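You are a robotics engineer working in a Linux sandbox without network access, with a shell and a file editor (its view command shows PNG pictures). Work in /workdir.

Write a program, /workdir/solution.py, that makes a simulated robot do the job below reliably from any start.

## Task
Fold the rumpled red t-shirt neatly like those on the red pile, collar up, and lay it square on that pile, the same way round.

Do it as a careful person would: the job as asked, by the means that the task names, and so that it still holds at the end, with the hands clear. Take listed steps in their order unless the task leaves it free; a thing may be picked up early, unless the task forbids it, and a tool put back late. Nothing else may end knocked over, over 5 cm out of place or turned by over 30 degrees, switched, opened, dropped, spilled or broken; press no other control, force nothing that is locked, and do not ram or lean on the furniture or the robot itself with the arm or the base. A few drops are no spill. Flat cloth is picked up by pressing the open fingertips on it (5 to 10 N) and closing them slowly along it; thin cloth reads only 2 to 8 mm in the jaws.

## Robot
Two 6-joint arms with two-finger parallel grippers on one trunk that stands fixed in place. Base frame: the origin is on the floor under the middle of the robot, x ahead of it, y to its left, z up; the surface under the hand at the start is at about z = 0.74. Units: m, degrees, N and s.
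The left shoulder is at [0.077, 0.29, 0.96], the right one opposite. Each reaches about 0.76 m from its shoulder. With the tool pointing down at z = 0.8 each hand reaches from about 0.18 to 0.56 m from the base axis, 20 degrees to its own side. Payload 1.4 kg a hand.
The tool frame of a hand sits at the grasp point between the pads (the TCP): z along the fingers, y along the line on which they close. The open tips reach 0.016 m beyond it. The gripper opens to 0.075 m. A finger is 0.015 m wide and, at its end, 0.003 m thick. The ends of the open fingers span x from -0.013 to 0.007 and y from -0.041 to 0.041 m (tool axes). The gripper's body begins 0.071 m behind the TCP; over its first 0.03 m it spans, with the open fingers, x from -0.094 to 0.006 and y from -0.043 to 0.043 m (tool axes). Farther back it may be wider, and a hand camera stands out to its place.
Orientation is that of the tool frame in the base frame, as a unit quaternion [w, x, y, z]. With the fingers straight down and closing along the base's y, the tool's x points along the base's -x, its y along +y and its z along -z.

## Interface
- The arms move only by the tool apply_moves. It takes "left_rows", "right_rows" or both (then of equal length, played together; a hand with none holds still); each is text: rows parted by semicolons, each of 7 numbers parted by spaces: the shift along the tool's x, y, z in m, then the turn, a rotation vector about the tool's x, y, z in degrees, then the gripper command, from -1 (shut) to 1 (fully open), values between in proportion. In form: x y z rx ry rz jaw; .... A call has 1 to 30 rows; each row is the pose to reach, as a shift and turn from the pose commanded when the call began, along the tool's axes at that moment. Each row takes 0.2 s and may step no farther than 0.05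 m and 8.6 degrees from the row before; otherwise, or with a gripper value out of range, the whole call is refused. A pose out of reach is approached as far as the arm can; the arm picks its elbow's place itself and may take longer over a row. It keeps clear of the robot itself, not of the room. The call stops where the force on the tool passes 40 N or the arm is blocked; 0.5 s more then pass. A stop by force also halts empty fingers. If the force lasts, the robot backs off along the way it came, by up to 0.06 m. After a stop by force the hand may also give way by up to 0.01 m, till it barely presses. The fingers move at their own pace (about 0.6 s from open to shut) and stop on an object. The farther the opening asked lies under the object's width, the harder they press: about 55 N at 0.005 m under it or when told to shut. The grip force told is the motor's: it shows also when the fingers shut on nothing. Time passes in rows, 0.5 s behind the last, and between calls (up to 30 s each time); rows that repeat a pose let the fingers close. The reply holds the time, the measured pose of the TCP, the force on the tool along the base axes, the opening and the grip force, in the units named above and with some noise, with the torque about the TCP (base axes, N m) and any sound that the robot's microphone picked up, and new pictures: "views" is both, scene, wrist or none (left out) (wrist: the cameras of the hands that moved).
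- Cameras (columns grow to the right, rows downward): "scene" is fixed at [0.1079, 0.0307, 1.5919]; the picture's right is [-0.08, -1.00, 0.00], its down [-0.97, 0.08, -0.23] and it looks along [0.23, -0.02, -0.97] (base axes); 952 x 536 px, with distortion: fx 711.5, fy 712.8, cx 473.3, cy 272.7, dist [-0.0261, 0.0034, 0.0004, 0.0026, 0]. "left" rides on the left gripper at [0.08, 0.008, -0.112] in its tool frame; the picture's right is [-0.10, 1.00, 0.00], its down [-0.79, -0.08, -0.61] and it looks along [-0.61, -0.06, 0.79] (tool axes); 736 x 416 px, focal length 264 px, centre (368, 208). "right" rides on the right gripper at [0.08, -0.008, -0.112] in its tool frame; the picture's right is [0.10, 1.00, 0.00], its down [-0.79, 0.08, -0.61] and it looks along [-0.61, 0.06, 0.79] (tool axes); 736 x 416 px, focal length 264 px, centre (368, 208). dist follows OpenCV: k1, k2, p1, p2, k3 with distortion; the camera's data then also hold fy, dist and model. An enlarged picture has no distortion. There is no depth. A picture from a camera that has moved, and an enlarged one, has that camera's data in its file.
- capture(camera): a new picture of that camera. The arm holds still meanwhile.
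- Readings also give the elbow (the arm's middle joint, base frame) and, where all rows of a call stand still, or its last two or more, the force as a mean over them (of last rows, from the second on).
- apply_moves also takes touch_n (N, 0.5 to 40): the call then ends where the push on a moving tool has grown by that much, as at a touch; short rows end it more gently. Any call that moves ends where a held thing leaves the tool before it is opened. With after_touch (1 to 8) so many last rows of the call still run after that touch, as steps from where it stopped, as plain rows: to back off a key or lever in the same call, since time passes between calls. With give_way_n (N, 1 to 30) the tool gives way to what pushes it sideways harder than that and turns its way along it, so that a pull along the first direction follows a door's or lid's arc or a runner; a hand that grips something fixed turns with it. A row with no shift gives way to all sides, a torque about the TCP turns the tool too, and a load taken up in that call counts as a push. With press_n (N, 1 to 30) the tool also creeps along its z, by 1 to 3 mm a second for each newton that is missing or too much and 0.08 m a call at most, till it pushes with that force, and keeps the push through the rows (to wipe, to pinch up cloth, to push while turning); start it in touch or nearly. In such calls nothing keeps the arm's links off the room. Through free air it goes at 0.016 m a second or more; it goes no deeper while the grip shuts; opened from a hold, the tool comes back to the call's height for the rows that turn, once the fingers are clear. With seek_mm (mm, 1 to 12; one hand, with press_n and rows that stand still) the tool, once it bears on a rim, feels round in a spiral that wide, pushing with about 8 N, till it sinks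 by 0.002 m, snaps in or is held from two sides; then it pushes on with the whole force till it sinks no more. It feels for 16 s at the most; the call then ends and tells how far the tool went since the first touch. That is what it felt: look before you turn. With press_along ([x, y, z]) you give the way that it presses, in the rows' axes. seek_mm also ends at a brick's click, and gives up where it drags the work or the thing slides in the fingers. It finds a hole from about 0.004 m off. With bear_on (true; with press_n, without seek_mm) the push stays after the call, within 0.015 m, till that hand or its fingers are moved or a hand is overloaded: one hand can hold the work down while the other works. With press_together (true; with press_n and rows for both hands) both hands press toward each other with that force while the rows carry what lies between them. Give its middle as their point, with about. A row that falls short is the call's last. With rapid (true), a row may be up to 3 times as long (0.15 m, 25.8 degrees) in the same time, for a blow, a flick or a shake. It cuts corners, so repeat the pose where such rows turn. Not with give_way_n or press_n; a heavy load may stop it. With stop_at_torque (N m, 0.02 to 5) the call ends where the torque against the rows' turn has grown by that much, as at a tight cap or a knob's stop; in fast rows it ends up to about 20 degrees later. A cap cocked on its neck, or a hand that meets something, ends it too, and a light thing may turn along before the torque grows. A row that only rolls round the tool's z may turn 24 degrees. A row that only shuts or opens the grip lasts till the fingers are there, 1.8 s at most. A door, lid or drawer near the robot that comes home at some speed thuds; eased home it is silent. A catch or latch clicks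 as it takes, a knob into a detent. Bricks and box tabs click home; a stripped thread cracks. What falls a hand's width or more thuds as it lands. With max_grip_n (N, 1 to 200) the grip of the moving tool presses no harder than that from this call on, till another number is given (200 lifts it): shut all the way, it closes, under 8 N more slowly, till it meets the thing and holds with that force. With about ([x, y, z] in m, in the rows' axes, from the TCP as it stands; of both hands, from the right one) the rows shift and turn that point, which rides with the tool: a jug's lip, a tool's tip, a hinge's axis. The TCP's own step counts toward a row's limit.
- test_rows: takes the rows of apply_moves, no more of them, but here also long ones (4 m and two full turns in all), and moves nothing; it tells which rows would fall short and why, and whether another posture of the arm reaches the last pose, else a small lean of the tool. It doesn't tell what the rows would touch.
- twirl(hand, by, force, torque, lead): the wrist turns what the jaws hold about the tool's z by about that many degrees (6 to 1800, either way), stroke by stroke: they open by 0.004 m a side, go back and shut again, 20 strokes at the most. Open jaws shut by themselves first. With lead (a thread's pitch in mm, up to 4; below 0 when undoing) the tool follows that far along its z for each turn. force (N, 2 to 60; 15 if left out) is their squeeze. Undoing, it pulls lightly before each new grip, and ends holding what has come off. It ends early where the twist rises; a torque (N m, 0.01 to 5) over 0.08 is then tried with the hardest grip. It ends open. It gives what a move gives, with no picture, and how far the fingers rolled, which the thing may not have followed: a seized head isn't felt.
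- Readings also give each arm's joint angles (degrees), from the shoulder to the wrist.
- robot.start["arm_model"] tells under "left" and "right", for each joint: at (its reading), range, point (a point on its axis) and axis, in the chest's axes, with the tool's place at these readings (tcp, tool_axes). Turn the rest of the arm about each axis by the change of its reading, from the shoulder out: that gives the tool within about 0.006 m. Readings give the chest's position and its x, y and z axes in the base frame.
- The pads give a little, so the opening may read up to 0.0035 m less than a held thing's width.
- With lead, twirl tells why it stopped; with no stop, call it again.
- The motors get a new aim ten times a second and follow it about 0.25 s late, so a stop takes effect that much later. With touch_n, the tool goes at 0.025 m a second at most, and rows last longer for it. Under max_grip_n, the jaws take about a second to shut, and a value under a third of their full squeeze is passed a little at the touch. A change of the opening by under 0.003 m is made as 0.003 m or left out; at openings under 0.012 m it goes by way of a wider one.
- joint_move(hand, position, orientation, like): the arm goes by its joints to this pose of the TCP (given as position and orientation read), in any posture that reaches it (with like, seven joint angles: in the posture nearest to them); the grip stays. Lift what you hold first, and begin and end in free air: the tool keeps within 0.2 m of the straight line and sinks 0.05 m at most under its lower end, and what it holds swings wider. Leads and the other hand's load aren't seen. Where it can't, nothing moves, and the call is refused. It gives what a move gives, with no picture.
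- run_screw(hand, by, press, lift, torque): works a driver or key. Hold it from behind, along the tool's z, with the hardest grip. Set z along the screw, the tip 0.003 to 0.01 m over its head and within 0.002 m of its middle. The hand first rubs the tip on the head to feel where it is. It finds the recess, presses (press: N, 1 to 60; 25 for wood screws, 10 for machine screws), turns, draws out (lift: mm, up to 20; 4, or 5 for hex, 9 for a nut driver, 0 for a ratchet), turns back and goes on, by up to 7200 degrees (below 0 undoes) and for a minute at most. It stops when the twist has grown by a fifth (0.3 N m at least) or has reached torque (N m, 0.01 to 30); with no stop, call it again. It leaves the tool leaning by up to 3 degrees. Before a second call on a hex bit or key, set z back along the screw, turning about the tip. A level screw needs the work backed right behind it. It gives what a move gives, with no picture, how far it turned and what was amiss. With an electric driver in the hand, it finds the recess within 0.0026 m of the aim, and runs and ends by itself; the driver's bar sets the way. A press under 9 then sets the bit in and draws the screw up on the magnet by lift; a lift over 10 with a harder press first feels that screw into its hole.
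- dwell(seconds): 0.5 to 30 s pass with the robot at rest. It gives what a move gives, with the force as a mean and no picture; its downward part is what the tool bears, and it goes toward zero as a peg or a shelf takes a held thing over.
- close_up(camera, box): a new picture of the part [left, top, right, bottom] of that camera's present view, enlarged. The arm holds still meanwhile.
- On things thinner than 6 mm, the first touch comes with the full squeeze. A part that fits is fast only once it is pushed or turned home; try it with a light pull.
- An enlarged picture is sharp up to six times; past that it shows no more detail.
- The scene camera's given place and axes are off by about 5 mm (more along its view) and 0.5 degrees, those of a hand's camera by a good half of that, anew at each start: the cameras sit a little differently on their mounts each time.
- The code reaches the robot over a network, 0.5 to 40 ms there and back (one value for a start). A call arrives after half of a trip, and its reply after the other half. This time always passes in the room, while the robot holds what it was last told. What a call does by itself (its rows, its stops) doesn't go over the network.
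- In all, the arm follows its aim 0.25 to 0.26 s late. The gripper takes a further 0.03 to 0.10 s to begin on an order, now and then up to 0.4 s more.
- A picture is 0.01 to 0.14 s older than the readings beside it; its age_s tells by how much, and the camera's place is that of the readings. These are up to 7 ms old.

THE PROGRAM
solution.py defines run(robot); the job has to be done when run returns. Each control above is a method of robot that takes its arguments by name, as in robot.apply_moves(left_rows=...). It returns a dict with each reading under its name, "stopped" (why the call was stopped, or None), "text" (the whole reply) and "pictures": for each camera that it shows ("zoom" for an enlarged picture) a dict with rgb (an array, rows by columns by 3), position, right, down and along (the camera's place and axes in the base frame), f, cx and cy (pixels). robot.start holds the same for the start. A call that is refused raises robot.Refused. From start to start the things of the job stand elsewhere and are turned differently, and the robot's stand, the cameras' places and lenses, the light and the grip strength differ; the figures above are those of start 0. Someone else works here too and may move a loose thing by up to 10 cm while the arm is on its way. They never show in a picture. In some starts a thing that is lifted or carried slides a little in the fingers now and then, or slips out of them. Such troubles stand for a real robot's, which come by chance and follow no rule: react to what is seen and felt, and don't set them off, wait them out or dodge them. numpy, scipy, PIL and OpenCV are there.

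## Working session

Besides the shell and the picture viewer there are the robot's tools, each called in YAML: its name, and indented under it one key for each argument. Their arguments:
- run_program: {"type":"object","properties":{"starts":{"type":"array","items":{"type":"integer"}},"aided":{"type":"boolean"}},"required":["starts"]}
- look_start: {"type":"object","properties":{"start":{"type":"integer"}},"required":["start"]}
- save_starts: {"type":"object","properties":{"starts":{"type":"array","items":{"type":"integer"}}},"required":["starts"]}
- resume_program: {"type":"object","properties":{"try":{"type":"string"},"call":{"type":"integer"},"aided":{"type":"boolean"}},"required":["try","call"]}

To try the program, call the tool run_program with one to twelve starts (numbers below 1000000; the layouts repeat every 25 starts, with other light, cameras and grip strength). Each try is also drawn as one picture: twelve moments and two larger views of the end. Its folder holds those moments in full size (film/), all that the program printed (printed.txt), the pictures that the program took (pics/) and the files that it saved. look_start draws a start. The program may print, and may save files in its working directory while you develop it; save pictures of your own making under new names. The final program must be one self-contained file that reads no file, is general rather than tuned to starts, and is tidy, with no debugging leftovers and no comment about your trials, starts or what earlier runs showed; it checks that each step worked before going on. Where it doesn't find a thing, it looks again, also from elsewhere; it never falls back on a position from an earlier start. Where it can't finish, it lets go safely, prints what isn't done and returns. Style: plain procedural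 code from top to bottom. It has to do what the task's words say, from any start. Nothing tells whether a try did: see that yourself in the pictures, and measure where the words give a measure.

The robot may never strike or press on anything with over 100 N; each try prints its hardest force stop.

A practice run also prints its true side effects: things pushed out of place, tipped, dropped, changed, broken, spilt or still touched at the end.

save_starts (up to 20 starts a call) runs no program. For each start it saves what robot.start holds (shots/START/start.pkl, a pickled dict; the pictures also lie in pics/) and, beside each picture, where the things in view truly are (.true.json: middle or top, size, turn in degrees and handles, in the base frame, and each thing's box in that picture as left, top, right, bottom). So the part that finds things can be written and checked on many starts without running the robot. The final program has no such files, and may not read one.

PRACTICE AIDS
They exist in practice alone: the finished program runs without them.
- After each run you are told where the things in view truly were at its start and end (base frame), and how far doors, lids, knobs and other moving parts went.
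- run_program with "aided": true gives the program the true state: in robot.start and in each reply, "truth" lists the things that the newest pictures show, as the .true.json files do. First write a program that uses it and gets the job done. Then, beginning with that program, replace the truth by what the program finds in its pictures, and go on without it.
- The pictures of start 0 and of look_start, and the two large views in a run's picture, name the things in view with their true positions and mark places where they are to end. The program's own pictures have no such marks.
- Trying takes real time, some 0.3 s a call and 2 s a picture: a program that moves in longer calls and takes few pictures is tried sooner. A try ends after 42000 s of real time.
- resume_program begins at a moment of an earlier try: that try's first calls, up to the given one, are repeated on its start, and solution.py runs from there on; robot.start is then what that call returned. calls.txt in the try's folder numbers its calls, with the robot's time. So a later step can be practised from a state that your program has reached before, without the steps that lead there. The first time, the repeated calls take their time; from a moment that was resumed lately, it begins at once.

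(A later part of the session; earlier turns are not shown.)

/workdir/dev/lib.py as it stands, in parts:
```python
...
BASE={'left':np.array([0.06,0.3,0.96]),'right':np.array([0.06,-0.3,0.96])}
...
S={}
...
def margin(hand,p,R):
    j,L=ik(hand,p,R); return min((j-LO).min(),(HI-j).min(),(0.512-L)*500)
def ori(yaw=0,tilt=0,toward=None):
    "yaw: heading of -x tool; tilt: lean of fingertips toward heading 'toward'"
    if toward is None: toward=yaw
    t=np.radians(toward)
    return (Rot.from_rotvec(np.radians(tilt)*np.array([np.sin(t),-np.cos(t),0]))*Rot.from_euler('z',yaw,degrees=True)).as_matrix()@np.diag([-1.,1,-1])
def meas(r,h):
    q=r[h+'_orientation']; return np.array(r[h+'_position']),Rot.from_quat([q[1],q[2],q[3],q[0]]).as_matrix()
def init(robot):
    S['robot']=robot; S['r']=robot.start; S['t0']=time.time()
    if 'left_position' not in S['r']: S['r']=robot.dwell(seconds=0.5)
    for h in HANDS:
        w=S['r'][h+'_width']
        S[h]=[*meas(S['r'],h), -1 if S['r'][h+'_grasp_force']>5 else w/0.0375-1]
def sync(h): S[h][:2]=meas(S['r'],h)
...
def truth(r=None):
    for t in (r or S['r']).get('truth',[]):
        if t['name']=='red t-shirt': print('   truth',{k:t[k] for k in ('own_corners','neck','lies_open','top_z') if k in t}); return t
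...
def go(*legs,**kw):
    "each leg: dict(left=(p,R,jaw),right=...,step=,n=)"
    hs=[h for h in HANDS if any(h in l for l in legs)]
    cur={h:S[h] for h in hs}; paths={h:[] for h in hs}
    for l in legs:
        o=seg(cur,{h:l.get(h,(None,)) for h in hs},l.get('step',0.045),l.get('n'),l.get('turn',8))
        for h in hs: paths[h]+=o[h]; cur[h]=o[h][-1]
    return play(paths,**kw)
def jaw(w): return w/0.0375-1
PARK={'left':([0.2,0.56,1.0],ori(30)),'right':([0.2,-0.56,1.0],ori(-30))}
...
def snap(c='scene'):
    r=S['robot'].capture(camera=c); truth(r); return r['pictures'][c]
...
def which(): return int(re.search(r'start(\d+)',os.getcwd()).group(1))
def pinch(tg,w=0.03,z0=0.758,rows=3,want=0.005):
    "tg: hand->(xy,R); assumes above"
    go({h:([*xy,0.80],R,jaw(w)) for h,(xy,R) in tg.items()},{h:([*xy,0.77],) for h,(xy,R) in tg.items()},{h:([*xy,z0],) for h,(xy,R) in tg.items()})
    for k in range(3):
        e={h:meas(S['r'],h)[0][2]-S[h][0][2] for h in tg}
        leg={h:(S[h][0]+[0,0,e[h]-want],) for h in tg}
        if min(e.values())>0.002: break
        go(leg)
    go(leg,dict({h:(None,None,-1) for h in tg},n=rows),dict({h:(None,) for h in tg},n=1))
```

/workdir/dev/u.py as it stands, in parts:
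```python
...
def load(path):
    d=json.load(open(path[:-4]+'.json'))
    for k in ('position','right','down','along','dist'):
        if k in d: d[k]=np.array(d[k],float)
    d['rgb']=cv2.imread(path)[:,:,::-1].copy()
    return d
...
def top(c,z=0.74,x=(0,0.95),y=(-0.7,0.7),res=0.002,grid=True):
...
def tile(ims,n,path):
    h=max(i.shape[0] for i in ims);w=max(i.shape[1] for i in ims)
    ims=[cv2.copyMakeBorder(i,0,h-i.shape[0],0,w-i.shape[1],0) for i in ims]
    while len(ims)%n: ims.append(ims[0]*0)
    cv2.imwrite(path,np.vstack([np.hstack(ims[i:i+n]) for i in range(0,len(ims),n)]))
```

run_program:
  starts: [0,25,50,75,100,125]
  aided: true

```text
start 0: the program ran to its end; ended at 14 s after 7 calls; force stops 0; side effects: tee is still touched; picture: runs/006_start0/film.png
truly, at the start (base frame, m): red t-shirt middle [0.372, 0.009, 0.762], its own corners (two of the hem, then the upper outer ends) [[0.334, -0.031, 0.743], [0.374, 0.016, 0.742], [0.426, -0.036, 0.741], [0.289, 0.1, 0.741]], the middle of its top edge [0.402, 0.059, 0.742], 22% lying open; folded red t-shirt middle [0.333, -0.297, 0.771], turned -89.0 degrees; folded red t-shirt middle [0.344, -0.304, 0.75], turned -91.0 degrees
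truly, at the end (base frame, m): red t-shirt middle [0.393, 0.134, 0.758], its own corners (two of the hem, then the upper outer ends) [[0.437, 0.07, 0.745], [0.385, 0.099, 0.741], [0.486, -0.041, 0.741], [0.362, 0.379, 0.786]], the middle of its top edge [0.415, 0.158, 0.743], 40% lying open; bolt pack middle [0.23, -0.547, 0.748], turned -83.0 degrees; fuse pack middle [0.305, -0.547, 0.748], turned -95.0 degrees; flat card box inner wall middle [0.31, -0.657, 0.741], turned to -0.0 degrees (shut 90.0, open 0.0); flat card box right front ear middle [0.191, -0.72, 0.741], turned to -0.0 degrees (shut 90.0, open 0.0); flat card box wall top middle [0.31, -0.688, 0.741], turned to -0.0 degrees (shut 90.0, open 0.0); balancer pack middle [0.385, -0.547, 0.749], turned -86.0 degrees; flat card box front wall middle [0.31, -0.719, 0.741], turned to -0.0 degrees (shut 90.0, open 0.0); flat card box right side middle [0.191, -0.82, 0.741], turned to -0.0 degrees (shut 90.0, open 0.0); folded red t-shirt middle [0.333, -0.297, 0.771], turned -89.0 degrees; flat card box left front ear middle [0.429, -0.72, 0.741], turned to -0.0 degrees (shut 90.0, open 0.0); flat card box middle [0.31, -0.82, 0.741], turned -180.0 degrees; folded red t-shirt middle [0.344, -0.304, 0.75], turned -91.0 degrees; flat card box left side middle [0.429, -0.82, 0.741], turned to -0.0 degrees (shut 90.0, open 0.0); flat card box right back ear middle [0.191, -0.92, 0.741], turned to 0.0 degrees (shut 90.0, open 0.0)
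truly, parts that move: flat card box inner wall turns from 90 (shut) to 0 (open) degrees: -0 at the start, -0 to -0 on the way, -0 at the end; flat card box right front ear turns from 90 (shut) to 0 (open) degrees: -0 at the start, -0 to -0 on the way, -0 at the end; flat card box wall top turns from 90 (shut) to 0 (open) degrees: -0 at the start, -0 to -0 on the way, -0 at the end; flat card box front wall turns from 90 (shut) to 0 (open) degrees: -0 at the start, -0 to -0 on the way, -0 at the end; flat card box right side turns from 90 (shut) to 0 (open) degrees: -0 at the start, -0 to -0 on the way, -0 at the end; flat card box left front ear turns from 90 (shut) to 0 (open) degrees: -0 at the start, -0 to -0 on the way, -0 at the end; flat card box left side turns from 90 (shut) to 0 (open) degrees: -0 at the start, -0 to -0 on the way, -0 at the end; flat card box right back ear turns from 90 (shut) to 0 (open) degrees: 0 at the start, 0 to 0 on the way, 0 at the end
wall 1798696608.4800413
[5] t=2.8  | l [0.281 0.085 0.85 ] e=[-2.  0. -0.] 0.2 F=[-3.7, 4.2, 0.4] w=0.03 | r [ 0.196 -0.563  1.   ] e=[-4. -3.  0.] 0.3 F=[-3.7, 4.6, -2.1] w=0.075  
[14] t=4.1  | l [0.283 0.086 0.761] e=[0. 1. 3.] 0.3 F=[-0.6, 0.6, 5.2] w=0.03 | r [ 0.197 -0.563  1.   ] e=[-3. -3.  0.] 0.4 F=[-1.5, 2.5, -1.4] w=0.075  
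[55] t=6.2  | l [0.282 0.084 0.759] e=[-1. -1.  3.] 0.8 F=[2.2, -3.5, 8.6] w=0.0029 | r [ 0.197 -0.563  1.001] e=[-3. -3.  1.] 0.4 F=[-1.1, 1.9, 0.0] w=0.075  
   truth {'own_corners': [[0.333, -0.03, 0.742], [0.374, 0.017, 0.742], [0.426, -0.037, 0.741], [0.287, 0.091, 0.74]], 'neck': [0.402, 0.059, 0.742], 'lies_open': 0.21, 'top_z': 0.804}
[167] t=12.8  | l [0.37  0.264 0.86 ] e=[ 0. -1.  0.] 0.3 F=[0.2, -0.6, 2.0] w=0.0027 | r [ 0.197 -0.563  1.001] e=[-3. -3.  1.] 0.4 F=[-0.8, 1.4, -1.7] w=0.075  
[186] t=13.9  | l [0.36  0.381 0.804] e=[-0.  1.  4.] 0.2 F=[-6.2, -2.5, 1.4] w=0.0027 | r [ 0.197 -0.563  1.001] e=[-3. -3.  1.] 0.4 F=[-0.5, 0.6, 0.5] w=0.075  
   truth {'own_corners': [[0.437, 0.07, 0.745], [0.385, 0.099, 0.741], [0.486, -0.041, 0.741], [0.362, 0.379, 0.786]], 'neck': [0.415, 0.158, 0.743], 'lies_open': 0.4, 'top_z': 0.8}
wall 1798696796.235816

start 25: the program crashed; ended at 0 s after 1 calls; force stops 0; side effects: none; picture: runs/006_start25/film.png
truly, at the start (base frame, m): red t-shirt middle [0.372, 0.009, 0.762], its own corners (two of the hem, then the upper outer ends) [[0.334, -0.031, 0.743], [0.374, 0.016, 0.742], [0.426, -0.036, 0.741], [0.289, 0.1, 0.741]], the middle of its top edge [0.402, 0.059, 0.742], 22% lying open; folded red t-shirt middle [0.333, -0.297, 0.771], turned -89.0 degrees; folded red t-shirt middle [0.344, -0.304, 0.75], turned -91.0 degrees
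truly, at the end (base frame, m): red t-shirt middle [0.372, 0.009, 0.762], its own corners (two of the hem, then the upper outer ends) [[0.334, -0.031, 0.743], [0.374, 0.016, 0.742], [0.426, -0.036, 0.741], [0.289, 0.1, 0.741]], the middle of its top edge [0.402, 0.059, 0.742], 22% lying open; folded red t-shirt middle [0.333, -0.297, 0.771], turned -89.0 degrees; folded red t-shirt middle [0.344, -0.304, 0.75], turned -91.0 degrees
wall 1798696608.8974562
Traceback (most recent call last):
  File "solution.py", line 7, in run
    go(dict(right=PARK['right'],left=([*xy,0.85],ori(yaw),jaw(w))))
    ~~^^^^^^^^^^^^^^^^^^^^^^^^^^^^^^^^^^^^^^^^^^^^^^^^^^^^^^^^^^^^^
  File "/workdir/dev/lib.py", line 85, in go
    return play(paths,**kw)
  File "/workdir/dev/lib.py", line 58, in play
    r=S['r']=S['robot'].apply_moves(**a,**kw)
             ~~~~~~~~~~~~~~~~~~~~~~^^^^^^^^^^
Refused: 1.00533 is not a number from -1 to 1

start 50: the program ran to its end; ended at 19 s after 8 calls; force stops 0; side effects: tee is still touched; picture: runs/006_start50/film.png
truly, at the start (base frame, m): red t-shirt middle [0.372, 0.009, 0.762], its own corners (two of the hem, then the upper outer ends) [[0.334, -0.031, 0.743], [0.374, 0.016, 0.742], [0.426, -0.036, 0.741], [0.289, 0.1, 0.741]], the middle of its top edge [0.402, 0.059, 0.742], 22% lying open; folded red t-shirt middle [0.333, -0.297, 0.771], turned -89.0 degrees; folded red t-shirt middle [0.344, -0.304, 0.75], turned -91.0 degrees
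truly, at the end (base frame, m): red t-shirt middle [0.403, 0.15, 0.756], its own corners (two of the hem, then the upper outer ends) [[0.455, 0.115, 0.746], [0.358, 0.065, 0.742], [0.46, 0.08, 0.741], [0.365, 0.377, 0.784]], the middle of its top edge [0.396, 0.207, 0.742], 41% lying open; bolt pack middle [0.23, -0.547, 0.748], turned -83.0 degrees; fuse pack middle [0.305, -0.547, 0.748], turned -95.0 degrees; flat card box inner wall middle [0.31, -0.657, 0.741], turned to -0.0 degrees (shut 90.0, open 0.0); flat card box right front ear middle [0.191, -0.72, 0.741], turned to -0.0 degrees (shut 90.0, open 0.0); flat card box wall top middle [0.31, -0.688, 0.741], turned to -0.0 degrees (shut 90.0, open 0.0); balancer pack middle [0.385, -0.547, 0.749], turned -86.0 degrees; flat card box front wall middle [0.31, -0.719, 0.741], turned to -0.0 degrees (shut 90.0, open 0.0); flat card box right side middle [0.191, -0.82, 0.741], turned to -0.0 degrees (shut 90.0, open 0.0); folded red t-shirt middle [0.333, -0.297, 0.771], turned -89.0 degrees; flat card box left front ear middle [0.429, -0.72, 0.741], turned to -0.0 degrees (shut 90.0, open 0.0); flat card box middle [0.31, -0.82, 0.741], turned -180.0 degrees; folded red t-shirt middle [0.344, -0.304, 0.75], turned -91.0 degrees; flat card box left side middle [0.429, -0.82, 0.741], turned to -0.0 degrees (shut 90.0, open 0.0); flat card box right back ear middle [0.191, -0.92, 0.741], turned to 0.0 degrees (shut 90.0, open 0.0)
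truly, parts that move: flat card box inner wall turns from 90 (shut) to 0 (open) degrees: -0 at the start, -0 to -0 on the way, -0 at the end; flat card box wall top turns from 90 (shut) to 0 (open) degrees: -0 at the start, -0 to -0 on the way, -0 at the end; flat card box front wall turns from 90 (shut) to 0 (open) degrees: -0 at the start, -0 to -0 on the way, -0 at the end; flat card box left front ear turns from 90 (shut) to 0 (open) degrees: -0 at the start, -0 to -0 on the way, -0 at the end; flat card box right front ear turns from 90 (shut) to 0 (open) degrees: -0 at the start, -0 to -0 on the way, -0 at the end; flat card box right side turns from 90 (shut) to 0 (open) degrees: -0 at the start, -0 to -0 on the way, -0 at the end; flat card box left side turns from 90 (shut) to 0 (open) degrees: -0 at the start, -0 to -0 on the way, -0 at the end; flat card box right back ear turns from 90 (shut) to 0 (open) degrees: 0 at the start, 0 to 0 on the way, 0 at the end
wall 1798696608.0947716
[5] t=2.6  | l [0.284 0.08  0.85 ] e=[-1. -0.  0.] 0.2 F=[0.9, -1.5, -0.4] w=0.03 | r [ 0.199 -0.56   0.998] e=[-1. -0. -2.] 0.4 F=[-3.3, 4.9, -3.4] w=0.0749  
[15] t=3.9  | l [0.284 0.082 0.759] e=[-1.  2.  1.] 0.2 F=[-1.0, -0.3, 6.0] w=0.03 | r [ 0.2   -0.561  0.999] e=[-1. -1. -1.] 0.4 F=[-2.0, 1.3, -1.6] w=0.0749  
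[27] t=4.7  | l [0.284 0.082 0.758] e=[-1.  2.  4.] 0.4 F=[-2.0, 1.8, 13.3] w=0.03 | r [ 0.2   -0.561  0.999] e=[-1. -1. -1.] 0.4 F=[-1.2, 1.9, -1.4] w=0.0749  
[146] t=11.2  | l [0.289 0.084 0.758] e=[4. 4. 5.] 1.6 F=[-1.3, 0.2, 12.8] w=0.0036 | r [ 0.2   -0.561  0.999] e=[-0. -1. -1.] 0.4 F=[-0.3, 1.1, -1.6] w=0.0749  
   truth {'own_corners': [[0.333, -0.031, 0.743], [0.374, 0.016, 0.742], [0.426, -0.036, 0.741], [0.295, 0.09, 0.742]], 'neck': [0.402, 0.059, 0.742], 'lies_open': 0.21, 'top_z': 0.804}
[242] t=17.8  | l [0.374 0.227 0.882] e=[1. 1. 2.] 0.1 F=[0.3, -0.2, 2.1] w=0.0033 | r [ 0.2   -0.561  0.999] e=[-0. -1. -1.] 0.4 F=[-0.6, 0.5, -0.9] w=0.0749  
[260] t=19.1  | l [0.361 0.38  0.8  ] e=[ 1. -1. -0.] 0.6 F=[-0.2, -0.4, 0.2] w=0.0033 | r [ 0.2   -0.56   0.999] e=[-0. -0. -1.] 0.4 F=[-0.5, 1.4, 0.4] w=0.0749  
   truth {'own_corners': [[0.455, 0.115, 0.746], [0.358, 0.065, 0.742], [0.46, 0.08, 0.741], [0.365, 0.377, 0.784]], 'neck': [0.396, 0.207, 0.742], 'lies_open': 0.41, 'top_z': 0.794}
wall 1798696870.2854311

start 75: the program crashed; ended at 0 s after 1 calls; force stops 0; side effects: none; picture: runs/006_start75/film.png
truly, at the start (base frame, m): red t-shirt middle [0.372, 0.009, 0.762], its own corners (two of the hem, then the upper outer ends) [[0.334, -0.031, 0.743], [0.374, 0.016, 0.742], [0.426, -0.036, 0.741], [0.289, 0.1, 0.741]], the middle of its top edge [0.402, 0.059, 0.742], 22% lying open; folded red t-shirt middle [0.333, -0.297, 0.771], turned -89.0 degrees; folded red t-shirt middle [0.344, -0.304, 0.75], turned -91.0 degrees
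truly, at the end (base frame, m): red t-shirt middle [0.372, 0.009, 0.762], its own corners (two of the hem, then the upper outer ends) [[0.334, -0.031, 0.743], [0.374, 0.016, 0.742], [0.426, -0.036, 0.741], [0.289, 0.1, 0.741]], the middle of its top edge [0.402, 0.059, 0.742], 22% lying open; folded red t-shirt middle [0.333, -0.297, 0.771], turned -89.0 degrees; folded red t-shirt middle [0.344, -0.304, 0.75], turned -91.0 degrees
wall 1798696608.7711313
Traceback (most recent call last):
  File "solution.py", line 7, in run
    go(dict(right=PARK['right'],left=([*xy,0.85],ori(yaw),jaw(w))))
    ~~^^^^^^^^^^^^^^^^^^^^^^^^^^^^^^^^^^^^^^^^^^^^^^^^^^^^^^^^^^^^^
  File "/workdir/dev/lib.py", line 85, in go
    return play(paths,**kw)
  File "/workdir/dev/lib.py", line 58, in play
    r=S['r']=S['robot'].apply_moves(**a,**kw)
             ~~~~~~~~~~~~~~~~~~~~~~^^^^^^^^^^
Refused: 1.00267 is not a number from -1 to 1

start 100: the program ran to its end; ended at 14 s after 8 calls; force stops 0; side effects: tee is still touched; picture: runs/006_start100/film.png
truly, at the start (base frame, m): red t-shirt middle [0.372, 0.009, 0.762], its own corners (two of the hem, then the upper outer ends) [[0.334, -0.031, 0.743], [0.374, 0.016, 0.742], [0.426, -0.036, 0.741], [0.289, 0.1, 0.741]], the middle of its top edge [0.402, 0.059, 0.742], 22% lying open; folded red t-shirt middle [0.333, -0.297, 0.771], turned -89.0 degrees; folded red t-shirt middle [0.344, -0.304, 0.75], turned -91.0 degrees; balancer pack middle [0.385, -0.547, 0.749], turned -86.0 degrees; fuse pack middle [0.305, -0.547, 0.748], turned -95.0 degrees; bolt pack middle [0.23, -0.547, 0.748], turned -83.0 degrees
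truly, at the end (base frame, m): red t-shirt middle [0.407, 0.133, 0.759], its own corners (two of the hem, then the upper outer ends) [[0.421, 0.069, 0.758], [0.351, 0.0, 0.741], [0.445, 0.089, 0.743], [0.363, 0.378, 0.783]], the middle of its top edge [0.4, 0.211, 0.741], 40% lying open; bolt pack middle [0.23, -0.547, 0.748], turned -83.0 degrees; fuse pack middle [0.305, -0.547, 0.748], turned -95.0 degrees; flat card box inner wall middle [0.31, -0.657, 0.741], turned to -0.0 degrees (shut 90.0, open 0.0); flat card box right front ear middle [0.191, -0.72, 0.741], turned to -0.0 degrees (shut 90.0, open 0.0); flat card box wall top middle [0.31, -0.688, 0.741], turned to -0.0 degrees (shut 90.0, open 0.0); balancer pack middle [0.385, -0.547, 0.749], turned -86.0 degrees; flat card box front wall middle [0.31, -0.719, 0.741], turned to -0.0 degrees (shut 90.0, open 0.0); flat card box right side middle [0.191, -0.82, 0.741], turned to -0.0 degrees (shut 90.0, open 0.0); folded red t-shirt middle [0.333, -0.297, 0.771], turned -89.0 degrees; flat card box left front ear middle [0.429, -0.72, 0.741], turned to -0.0 degrees (shut 90.0, open 0.0); flat card box middle [0.31, -0.82, 0.741], turned -180.0 degrees; folded red t-shirt middle [0.344, -0.304, 0.75], turned -91.0 degrees; flat card box left side middle [0.429, -0.82, 0.741], turned to -0.0 degrees (shut 90.0, open 0.0); flat card box right back ear middle [0.191, -0.92, 0.741], turned to 0.0 degrees (shut 90.0, open 0.0)
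truly, parts that move: flat card box inner wall turns from 90 (shut) to 0 (open) degrees: -0 at the start, -0 to -0 on the way, -0 at the end; flat card box right front ear turns from 90 (shut) to 0 (open) degrees: -0 at the start, -0 to -0 on the way, -0 at the end; flat card box wall top turns from 90 (shut) to 0 (open) degrees: -0 at the start, -0 to -0 on the way, -0 at the end; flat card box front wall turns from 90 (shut) to 0 (open) degrees: -0 at the start, -0 to -0 on the way, -0 at the end; flat card box right side turns from 90 (shut) to 0 (open) degrees: -0 at the start, -0 to -0 on the way, -0 at the end; flat card box left front ear turns from 90 (shut) to 0 (open) degrees: -0 at the start, -0 to -0 on the way, -0 at the end; flat card box left side turns from 90 (shut) to 0 (open) degrees: -0 at the start, -0 to -0 on the way, -0 at the end; flat card box right back ear turns from 90 (shut) to 0 (open) degrees: 0 at the start, 0 to 0 on the way, 0 at the end
wall 1798696608.81994
[4] t=2.4  | l [0.283 0.084 0.85 ] e=[-0. -1.  0.] 0.4 F=[-0.6, 0.3, 1.1] w=0.02 | r [ 0.2   -0.56   1.001] e=[ 0. -0.  1.] 0.4 F=[-2.8, 5.1, -2.9] w=0.075  
[14] t=3.7  | l [0.283 0.085 0.759] e=[-0.  0.  1.] 0.4 F=[0.4, 0.2, 6.7] w=0.0199 | r [ 0.2   -0.561  1.001] e=[ 0. -1.  1.] 0.2 F=[-1.8, 3.0, -1.7] w=0.075  
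[27] t=4.5  | l [0.282 0.085 0.759] e=[-1.  0.  4.] 0.5 F=[-1.2, 1.1, 12.6] w=0.0199 | r [ 0.2   -0.561  1.001] e=[ 0. -1.  1.] 0.2 F=[-2.5, 1.9, -1.4] w=0.075  
[65] t=6.2  | l [0.281 0.083 0.758] e=[-2. -2.  4.] 1.0 F=[1.7, -1.1, 13.6] w=0.002 | r [ 0.2   -0.561  1.001] e=[ 0. -1.  1.] 0.2 F=[-2.2, 2.4, -2.1] w=0.075  
   truth {'own_corners': [[0.334, -0.031, 0.742], [0.374, 0.016, 0.742], [0.426, -0.037, 0.741], [0.287, 0.09, 0.74]], 'neck': [0.402, 0.059, 0.742], 'lies_open': 0.22, 'top_z': 0.805}
[168] t=12.8  | l [0.371 0.265 0.861] e=[1. 0. 1.] 0.1 F=[-1.2, 0.4, 1.7] w=0.0019 | r [ 0.2  -0.56  1.  ] e=[-0. -0.  0.] 0.1 F=[1.2, -1.5, 1.3] w=0.075  
[187] t=14.0  | l [0.361 0.381 0.801] e=[1. 1. 1.] 0.4 F=[-5.4, -1.6, 1.5] w=0.0019 | r [ 0.2  -0.56  1.  ] e=[-0. -0.  0.] 0.1 F=[0.6, -1.1, 0.7] w=0.075  
   truth {'own_corners': [[0.421, 0.069, 0.758], [0.351, 0.0, 0.741], [0.445, 0.089, 0.743], [0.363, 0.378, 0.783]], 'neck': [0.4, 0.211, 0.741], 'lies_open': 0.4, 'top_z': 0.792}
wall 1798696797.2241776

start 125: the program ran to its end; ended at 10 s after 6 calls; force stops 0; side effects: tee is still touched; picture: runs/006_start125/film.png
truly, at the start (base frame, m): red t-shirt middle [0.372, 0.009, 0.762], its own corners (two of the hem, then the upper outer ends) [[0.334, -0.031, 0.743], [0.374, 0.016, 0.742], [0.426, -0.036, 0.741], [0.289, 0.1, 0.741]], the middle of its top edge [0.402, 0.059, 0.742], 22% lying open; folded red t-shirt middle [0.333, -0.297, 0.771], turned -89.0 degrees; folded red t-shirt middle [0.344, -0.304, 0.75], turned -91.0 degrees; balancer pack middle [0.385, -0.547, 0.749], turned -86.0 degrees; fuse pack middle [0.305, -0.547, 0.748], turned -95.0 degrees; bolt pack middle [0.23, -0.547, 0.748], turned -83.0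 degrees
truly, at the end (base frame, m): red t-shirt middle [0.405, 0.325, 0.783], its own corners (two of the hem, then the upper outer ends) [[0.403, 0.352, 0.792], [0.424, 0.256, 0.776], [0.446, 0.148, 0.743], [0.309, 0.368, 0.796]], the middle of its top edge [0.35, 0.216, 0.745], 23% lying open; bolt pack middle [0.23, -0.547, 0.748], turned -83.0 degrees; fuse pack middle [0.305, -0.547, 0.748], turned -95.0 degrees; flat card box inner wall middle [0.31, -0.657, 0.741], turned to -0.0 degrees (shut 90.0, open 0.0); flat card box right front ear middle [0.191, -0.72, 0.741], turned to -0.0 degrees (shut 90.0, open 0.0); flat card box wall top middle [0.31, -0.688, 0.741], turned to -0.0 degrees (shut 90.0, open 0.0); balancer pack middle [0.385, -0.547, 0.749], turned -86.0 degrees; flat card box front wall middle [0.31, -0.719, 0.741], turned to -0.0 degrees (shut 90.0, open 0.0); flat card box right side middle [0.191, -0.82, 0.741], turned to -0.0 degrees (shut 90.0, open 0.0); folded red t-shirt middle [0.333, -0.297, 0.771], turned -89.0 degrees; flat card box left front ear middle [0.429, -0.72, 0.741], turned to -0.0 degrees (shut 90.0, open 0.0); flat card box middle [0.31, -0.82, 0.741], turned -180.0 degrees; folded red t-shirt middle [0.344, -0.304, 0.75], turned -91.0 degrees; flat card box left side middle [0.429, -0.82, 0.741], turned to -0.0 degrees (shut 90.0, open 0.0); flat card box right back ear middle [0.191, -0.92, 0.741], turned to 0.0 degrees (shut 90.0, open 0.0)
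truly, parts that move: flat card box inner wall turns from 90 (shut) to 0 (open) degrees: -0 at the start, -0 to -0 on the way, -0 at the end; flat card box right front ear turns from 90 (shut) to 0 (open) degrees: -0 at the start, -0 to -0 on the way, -0 at the end; flat card box wall top turns from 90 (shut) to 0 (open) degrees: -0 at the start, -0 to -0 on the way, -0 at the end; flat card box front wall turns from 90 (shut) to 0 (open) degrees: -0 at the start, -0 to -0 on the way, -0 at the end; flat card box right side turns from 90 (shut) to 0 (open) degrees: -0 at the start, -0 to -0 on the way, -0 at the end; flat card box left front ear turns from 90 (shut) to 0 (open) degrees: -0 at the start, -0 to -0 on the way, -0 at the end; flat card box left side turns from 90 (shut) to 0 (open) degrees: -0 at the start, -0 to -0 on the way, -0 at the end; flat card box right back ear turns from 90 (shut) to 0 (open) degrees: 0 at the start, 0 to 0 on the way, 0 at the end
wall 1798696607.227094
[4] t=2.4  | l [0.281 0.024 0.85 ] e=[ 1. -1.  1.] 0.3 F=[0.9, -1.4, 0.8] w=0.04 | r [ 0.2   -0.561  0.999] e=[ 0. -1. -1.] 0.5 F=[-2.6, 5.3, -2.6] w=0.075  
[15] t=3.7  | l [0.28  0.024 0.762] e=[ 0. -1.  4.] 0.3 F=[2.1, -1.9, 7.7] w=0.04 | r [ 0.2   -0.561  0.999] e=[ 1. -1. -1.] 0.6 F=[-1.2, 2.6, -1.1] w=0.075  
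[83] t=6.5  | l [0.28  0.028 0.762] e=[-0.  3.  5.] 1.3 F=[-1.0, 2.2, 11.2] w=0.0036 | r [ 0.2   -0.561  0.999] e=[ 1. -1. -1.] 0.6 F=[-1.7, 2.5, -2.0] w=0.075  
   truth {'own_corners': [[0.333, -0.029, 0.741], [0.374, 0.017, 0.742], [0.425, -0.037, 0.741], [0.283, 0.092, 0.742]], 'neck': [0.402, 0.059, 0.742], 'lies_open': 0.21, 'top_z': 0.804}
[159] t=10.1  | l [0.358 0.399 0.852] e=[-2. -1.  2.] 0.4 F=[-5.1, -1.0, 0.2] w=0.0035 | r [ 0.201 -0.561  0.999] e=[ 1. -1. -1.] 0.6 F=[-1.7, 2.3, -0.8] w=0.075  
   truth {'own_corners': [[0.404, 0.352, 0.792], [0.424, 0.256, 0.776], [0.446, 0.148, 0.743], [0.309, 0.368, 0.796]], 'neck': [0.35, 0.216, 0.745], 'lies_open': 0.23, 'top_z': 0.87}
wall 1798696768.0242102
```

```bash
cd /workdir; cat > dev/sheet.py <<'E'
import sys; sys.path.insert(0,'/workdir/dev')
from u import *
# sheet.py runglob [pattern] [cols] [width] [slice]
runs=sorted(glob.glob(f'/workdir/runs/{sys.argv[1]}'),key=lambda s:(len(s),s))
pat=sys.argv[2] if len(sys.argv)>2 else '*'
n=int(sys.argv[3]) if len(sys.argv)>3 else 3
W=int(sys.argv[4]) if len(sys.argv)>4 else 600
sl=sys.argv[5] if len(sys.argv)>5 else ':'
ims=[]
for run in runs:
  fs=[f for f in sorted(glob.glob(f'{run}/pics/*{pat.replace("top","scene")}.png')) if not os.path.basename(f).startswith('000')]
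  for f in eval(f'fs[{sl}]'):
    if pat=='top': im=top(load(f),x=(0.1,0.75),y=(-0.45,0.45),res=0.9/W)
    else: im=cv2.imread(f); im=cv2.resize(im,(W,int(W*im.shape[0]/im.shape[1])),interpolation=cv2.INTER_AREA)
    cv2.putText(im,run.split('start')[-1]+':'+os.path.basename(f)[:3],(25,30),0,0.6,(0,255,0),2); ims.append(im)
tile(ims,n,'/workdir/pics/a.png')
E
python3 dev/sheet.py '006*' '*' 4 480
```

```text
(no output)
```

View /workdir/pics/a.png

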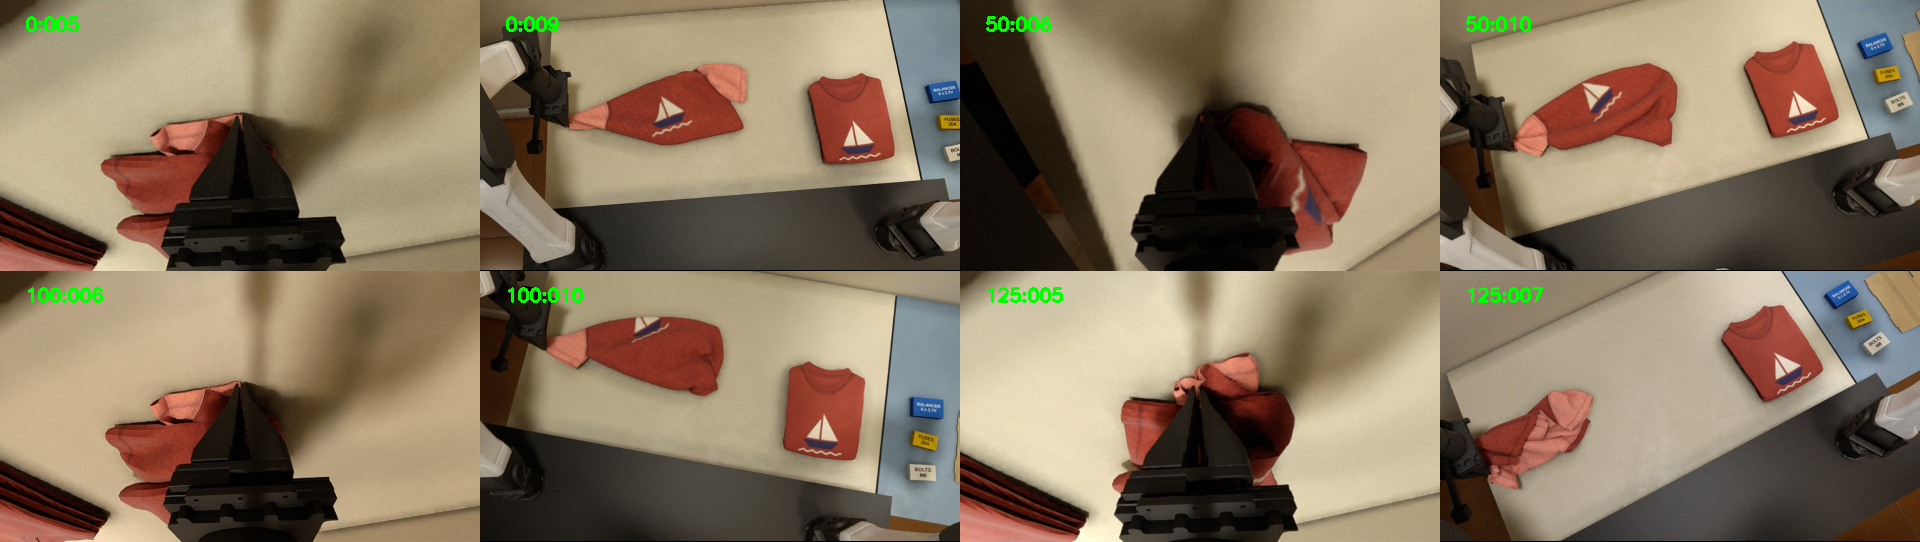

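```bash
cd /workdir; python3 - <<'E'
import re
s=open('dev/lib.py').read()
s=s.replace("else w/0.0375-1]","else min(1,w/0.0375-1)]")
s=s.replace("S={}\n","S={}\nimport builtins\ndef print(*a):\n    with open('log.txt','a') as f: builtins.print(*a,file=f)\n")
s=s.replace("go(leg,dict({h:(None,None,-1) for h in tg},n=rows),dict({h:(None,) for h in tg},n=1))","go(leg,dict({h:(leg[h][0]+[0,0,0.002],None,-1) for h in tg},n=rows),dict({h:(leg[h][0]+[0,0,0.005],) for h in tg},n=2))")
open('dev/lib.py','w').write(s)
E
python3 dev/sheet.py '006_start0' top 1 900
```

```text
(no output)
```

View /workdir/pics/a.png

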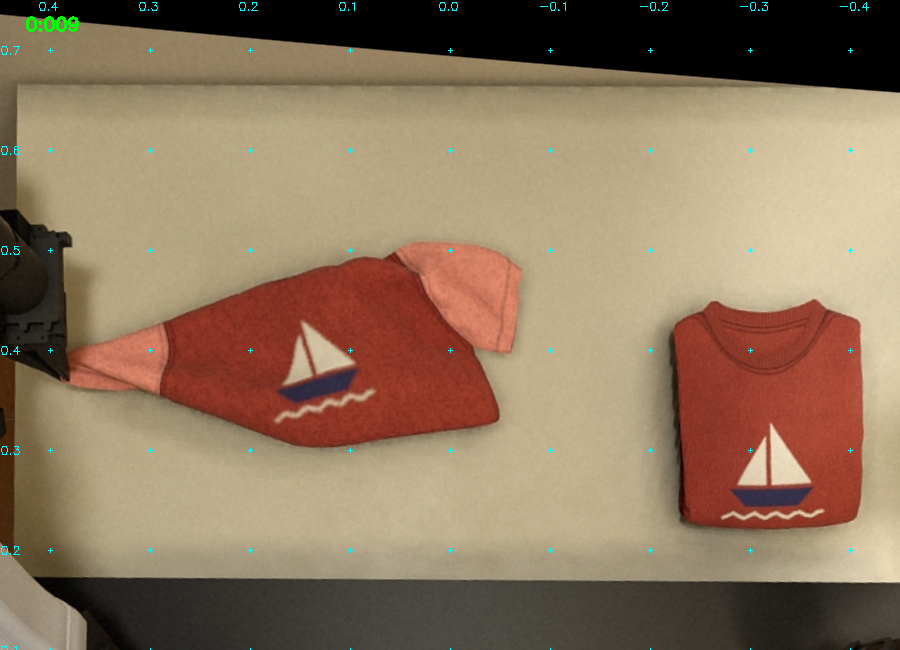

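```bash
cd /workdir; cat > solution.py <<'E'
import sys; sys.path.insert(0,'/workdir/dev')
from lib import *
from lib import print
def run(robot):
    init(robot)
    xy=(0.465,-0.04)
    go(dict(right=([*xy,0.86],ori(30,10),jaw(0.03))))
    pinch(dict(right=(xy,ori(30,10))),0.03)
    snap('right')
    def both(x,z,tilt,d=0.42,y=0.12,**k): return dict(left=([x,y+d/2,z],ori(-15,tilt)),right=([x,y-d/2,z],ori(15,tilt)),**k)
    go(both(0.42,0.95,20),both(0.52,1.2,70),both(0.55,1.2,70,n=3))
    snap();snap('left')
    go(both(0.58,1.15,65),both(0.52,1.03,40),both(0.36,0.85,10),both(0.24,0.775,0))
    snap()
    go(dict(left=(None,None,0),right=(None,None,0)),both(0.24,0.85,0,d=0.5),dict(left=PARK['left'],right=([0.3,-0.3,1.0],ori(0))))
    snap()
    robot.close_up(camera='scene',box=[150,20,640,380])
E
```

```text
(no output)
```

resume_program:
  try: "006_start0"
  call: 7
  aided: true

```text
start 0: the program ran to its end; ended at 36 s after 12 calls; force stops 0; side effects: none; picture: runs/007_start0/film.png
truly, at the start (base frame, m): red t-shirt middle [0.372, 0.009, 0.762], its own corners (two of the hem, then the upper outer ends) [[0.334, -0.031, 0.743], [0.374, 0.016, 0.742], [0.426, -0.036, 0.741], [0.289, 0.1, 0.741]], the middle of its top edge [0.402, 0.059, 0.742], 22% lying open; folded red t-shirt middle [0.333, -0.297, 0.771], turned -89.0 degrees; folded red t-shirt middle [0.344, -0.304, 0.75], turned -91.0 degrees
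truly, at the end (base frame, m): red t-shirt middle [0.361, 0.105, 0.747], its own corners (two of the hem, then the upper outer ends) [[0.57, 0.254, 0.742], [0.548, -0.06, 0.742], [0.263, -0.116, 0.747], [0.248, 0.339, 0.746]], the middle of its top edge [0.37, 0.112, 0.746], 71% lying open; folded red t-shirt middle [0.333, -0.297, 0.771], turned -89.0 degrees; folded red t-shirt middle [0.344, -0.304, 0.75], turned -91.0 degrees; fuse pack middle [0.305, -0.547, 0.748], turned -95.0 degrees; bolt pack middle [0.23, -0.547, 0.748], turned -83.0 degrees; balancer pack middle [0.385, -0.547, 0.749], turned -86.0 degrees; flat card box inner wall middle [0.31, -0.657, 0.741], turned to -0.0 degrees (shut 90.0, open 0.0)
truly, parts that move: flat card box inner wall turns from 90 (shut) to 0 (open) degrees: -0 at the start, -0 to -0 on the way, -0 at the end
```

```bash
cd /workdir; cut -c1-230 runs/007_start0/log.txt; ls runs/007_start0/pics; python3 dev/sheet.py '007_start0' '*' 3 640 -6:
```

```text
[46] t=17.5  | l [0.36  0.381 0.804] e=[1. 0. 0.] 0.1 F=[-2.0, -0.8, 0.9] w=0.0027 | r [ 0.463 -0.037  0.86 ] e=[-2.  3. -0.] 0.6 F=[9.9, 6.3, 0.5] w=0.0302  
[65] t=18.8  | l [0.36  0.381 0.804] e=[1. 0. 0.] 0.1 F=[-1.7, -0.7, 0.3] w=0.0027 | r [ 0.467 -0.036  0.761] e=[2. 4. 3.] 0.5 F=[-1.5, -1.3, 2.5] w=0.0302  
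[243] t=26.3  | l [0.36  0.381 0.804] e=[1. 0. 0.] 0.1 F=[-3.0, 0.2, 0.5] w=0.0027 | r [ 0.467 -0.035  0.762] e=[2. 5. 1.] 0.4 F=[-6.8, -4.7, 1.2] w=0.0032  
   truth {'own_corners': [[0.437, 0.07, 0.744], [0.385, 0.099, 0.741], [0.495, -0.04, 0.742], [0.363, 0.379, 0.786]], 'neck': [0.415, 0.158, 0.743], 'lies_open': 0.4, 'top_z': 0.8}
[307] t=29.9  | l [0.551 0.328 1.197] e=[ 1. -2. -3.] 0.3 F=[-5.4, -1.8, -4.7] w=0.0027 | r [ 0.553 -0.085  1.199] e=[ 3.  5. -1.] 0.6 F=[-5.7, -2.6, -6.6] w=0.003  
   truth {'own_corners': [[0.577, 0.262, 0.852], [0.585, -0.034, 0.859], [0.581, -0.087, 1.202], [0.571, 0.325, 1.182]], 'neck': [0.584, 0.122, 1.064], 'lies_open': 0.18, 'top_z': 1.203}
   truth {'own_corners': [[0.583, 0.262, 0.852], [0.584, -0.034, 0.859], [0.581, -0.087, 1.202], [0.571, 0.325, 1.182]], 'neck': [0.583, 0.121, 1.064], 'lies_open': 0.18, 'top_z': 1.203}
[365] t=33.7  | l [0.241 0.329 0.772] e=[ 1. -1. -3.] 0.7 F=[0.6, 1.3, 2.0] w=0.0027 | r [ 0.241 -0.088  0.778] e=[1. 2. 3.] 0.5 F=[1.3, 1.4, 1.3] w=0.003  
   truth {'own_corners': [[0.57, 0.254, 0.742], [0.548, -0.06, 0.742], [0.262, -0.108, 0.759], [0.242, 0.329, 0.754]], 'neck': [0.37, 0.112, 0.746], 'lies_open': 0.7, 'top_z': 0.777}
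[387] t=36.2  | l [0.199 0.559 0.994] e=[-1. -1. -6.] 0.1 F=[-2.9, -3.3, -2.6] w=0.0376 | r [ 0.299 -0.296  1.001] e=[-1.  4.  1.] 0.4 F=[-2.7, -0.4, -2.1] w=0.037  
   truth {'own_corners': [[0.57, 0.254, 0.742], [0.548, -0.06, 0.742], [0.263, -0.116, 0.747], [0.248, 0.339, 0.746]], 'neck': [0.37, 0.112, 0.746], 'lies_open': 0.71, 'top_z': 0.776}
010_scene.json
010_scene.png
015_right.json
015_right.png
017_scene.json
017_scene.png
018_left.json
018_left.png
020_scene.json
020_scene.png
022_scene.json
022_scene.png
023_zoom.json
023_zoom.png
```

View /workdir/pics/a.png

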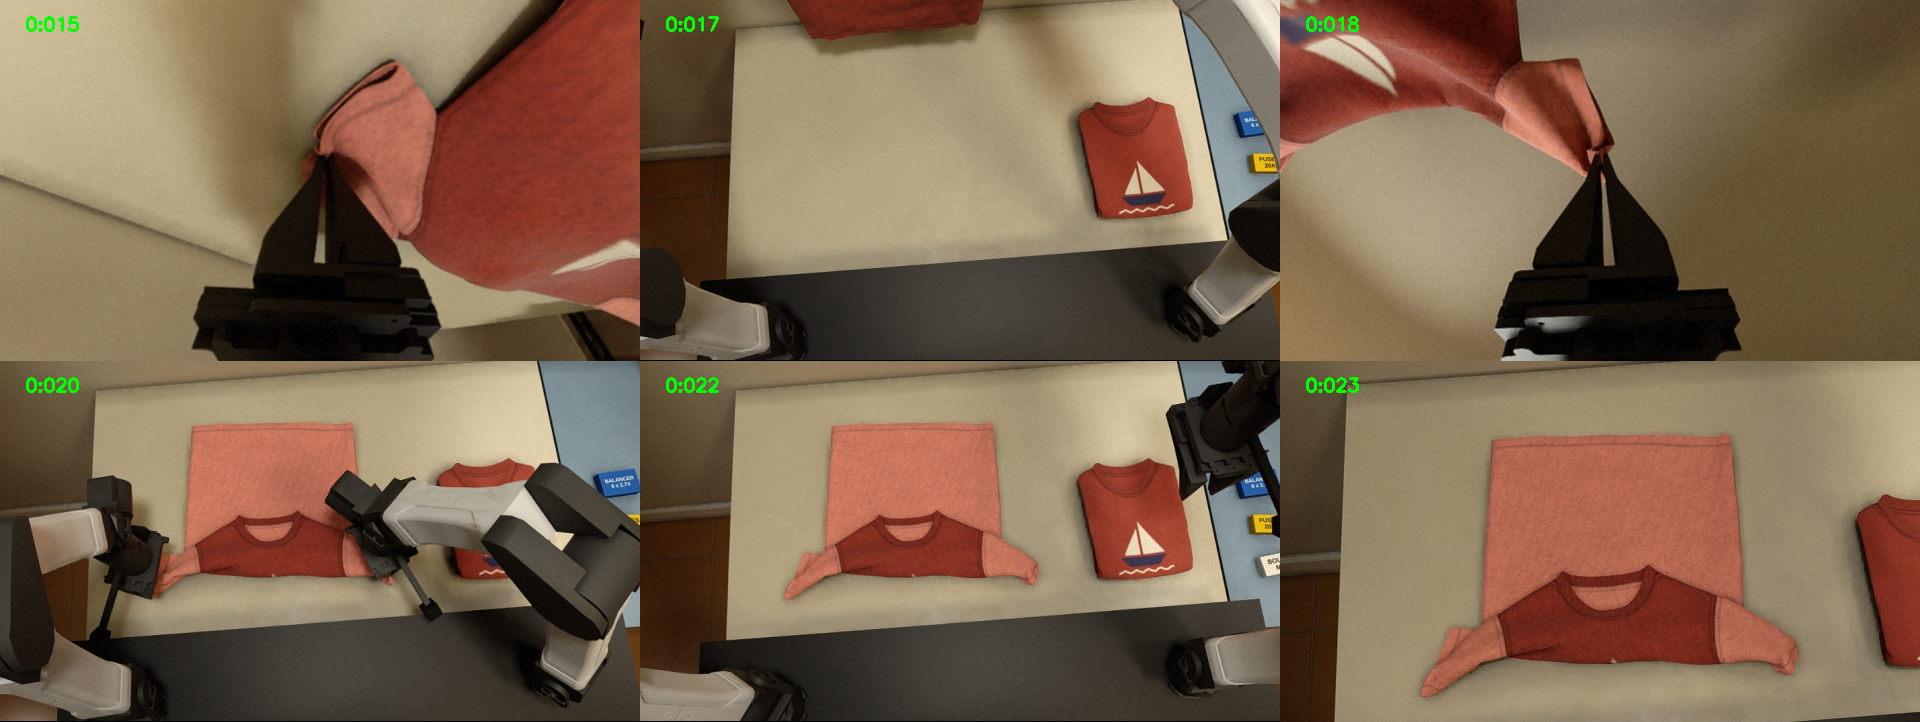

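```bash
cd /workdir; python3 - <<'E'
s=open('dev/lib.py').read()
s=s[:s.index('def pinch')]+'''
def pinch(tg,w=0.03,z0=0.756,mode=0,want=0.004,pre=()):
    "tg: hand->(xy,R)"
    go(*pre,{h:([*xy,0.83],R,jaw(w)) for h,(xy,R) in tg.items()},{h:([*xy,0.77],) for h,(xy,R) in tg.items()},{h:([*xy,z0],) for h,(xy,R) in tg.items()})
    for k in range(4):
        e={h:meas(S['r'],h)[0][2]-S[h][0][2] for h in tg}
        F={h:S['r'][h+'_contact_force'][2] for h in tg}
        leg={h:(S[h][0]+[0,0,min(0.004,(F[h]-10)/2000)],) for h in tg}
        if min(F.values())>6: break
        go(leg)
    if mode==0: go({h:(leg[h][0],None,-1) for h in tg},dict({h:(None,) for h in tg},n=1))
    else: go(leg,{h:(None,None,-1) for h in tg})
def auto(h,p,yaw=None,least=0,m=6):
    p=np.array(p,float); az=np.degrees(np.arctan2(*(p-BASE[h])[1::-1]))
    if yaw is None: yaw=az
    best=max(range(least,95,5),key=lambda t:min(m,margin(h,p,ori(yaw,t)))-t*1e-3)
    return (p,ori(yaw,best))
END=dict(left=([0.2,0.56,1.0],ori(30)),right=([0.22,-0.36,1.05],ori(-20,40)))
'''
open('dev/lib.py','w').write(s)
E
cat > solution.py <<'E'
import sys; sys.path.insert(0,'/workdir/dev')
from lib import *
from lib import print
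def both(x,z,d,y=0.08,least=0,**k): return dict(left=auto('left',[x,y+d/2,z],0,least),right=auto('right',[x,y-d/2,z],15,least),**k)
def run(robot):
    init(robot); v=which()//25
    hem=(0.297,-0.046); cuff=(0.283,0.083)
    pinch(dict(right=(hem,ori(55,15))),0.03,mode=v%2,pre=[dict(left=([0.25,0.3,0.95],ori(0)),right=([*hem,0.9],ori(55,15)))])
    if v>=6:
        tg=[[0.30,-0.27,0.86],[0.56,-0.15,0.86]][v-6]
        go(dict(right=([*hem,0.88],)),dict(right=auto('right',tg),left=PARK['left']))
        snap(); go(END); return
    pinch(dict(left=(cuff,ori(-20,10))),0.03,mode=v%2,pre=[dict(right=([0.3,-0.13,0.86],))])
    d=[0.34,0.37,0.39][v//2]
    go(dict(left=([0.3,0.11,0.86],)),both(0.42,1.1,d-0.04),both(0.52,1.22,d),both(0.54,1.22,d,n=3))
    snap('left')
    go(both(0.58,1.15,d),both(0.52,1.03,d),both(0.36,0.85,d),both(0.22,0.77,d))
    go(dict(left=(None,None,0),right=(None,None,0)),both(0.21,0.85,d+0.04),END)
    r=robot.capture(camera='scene'); t=truth(r)
E
```

```text
(no output)
```

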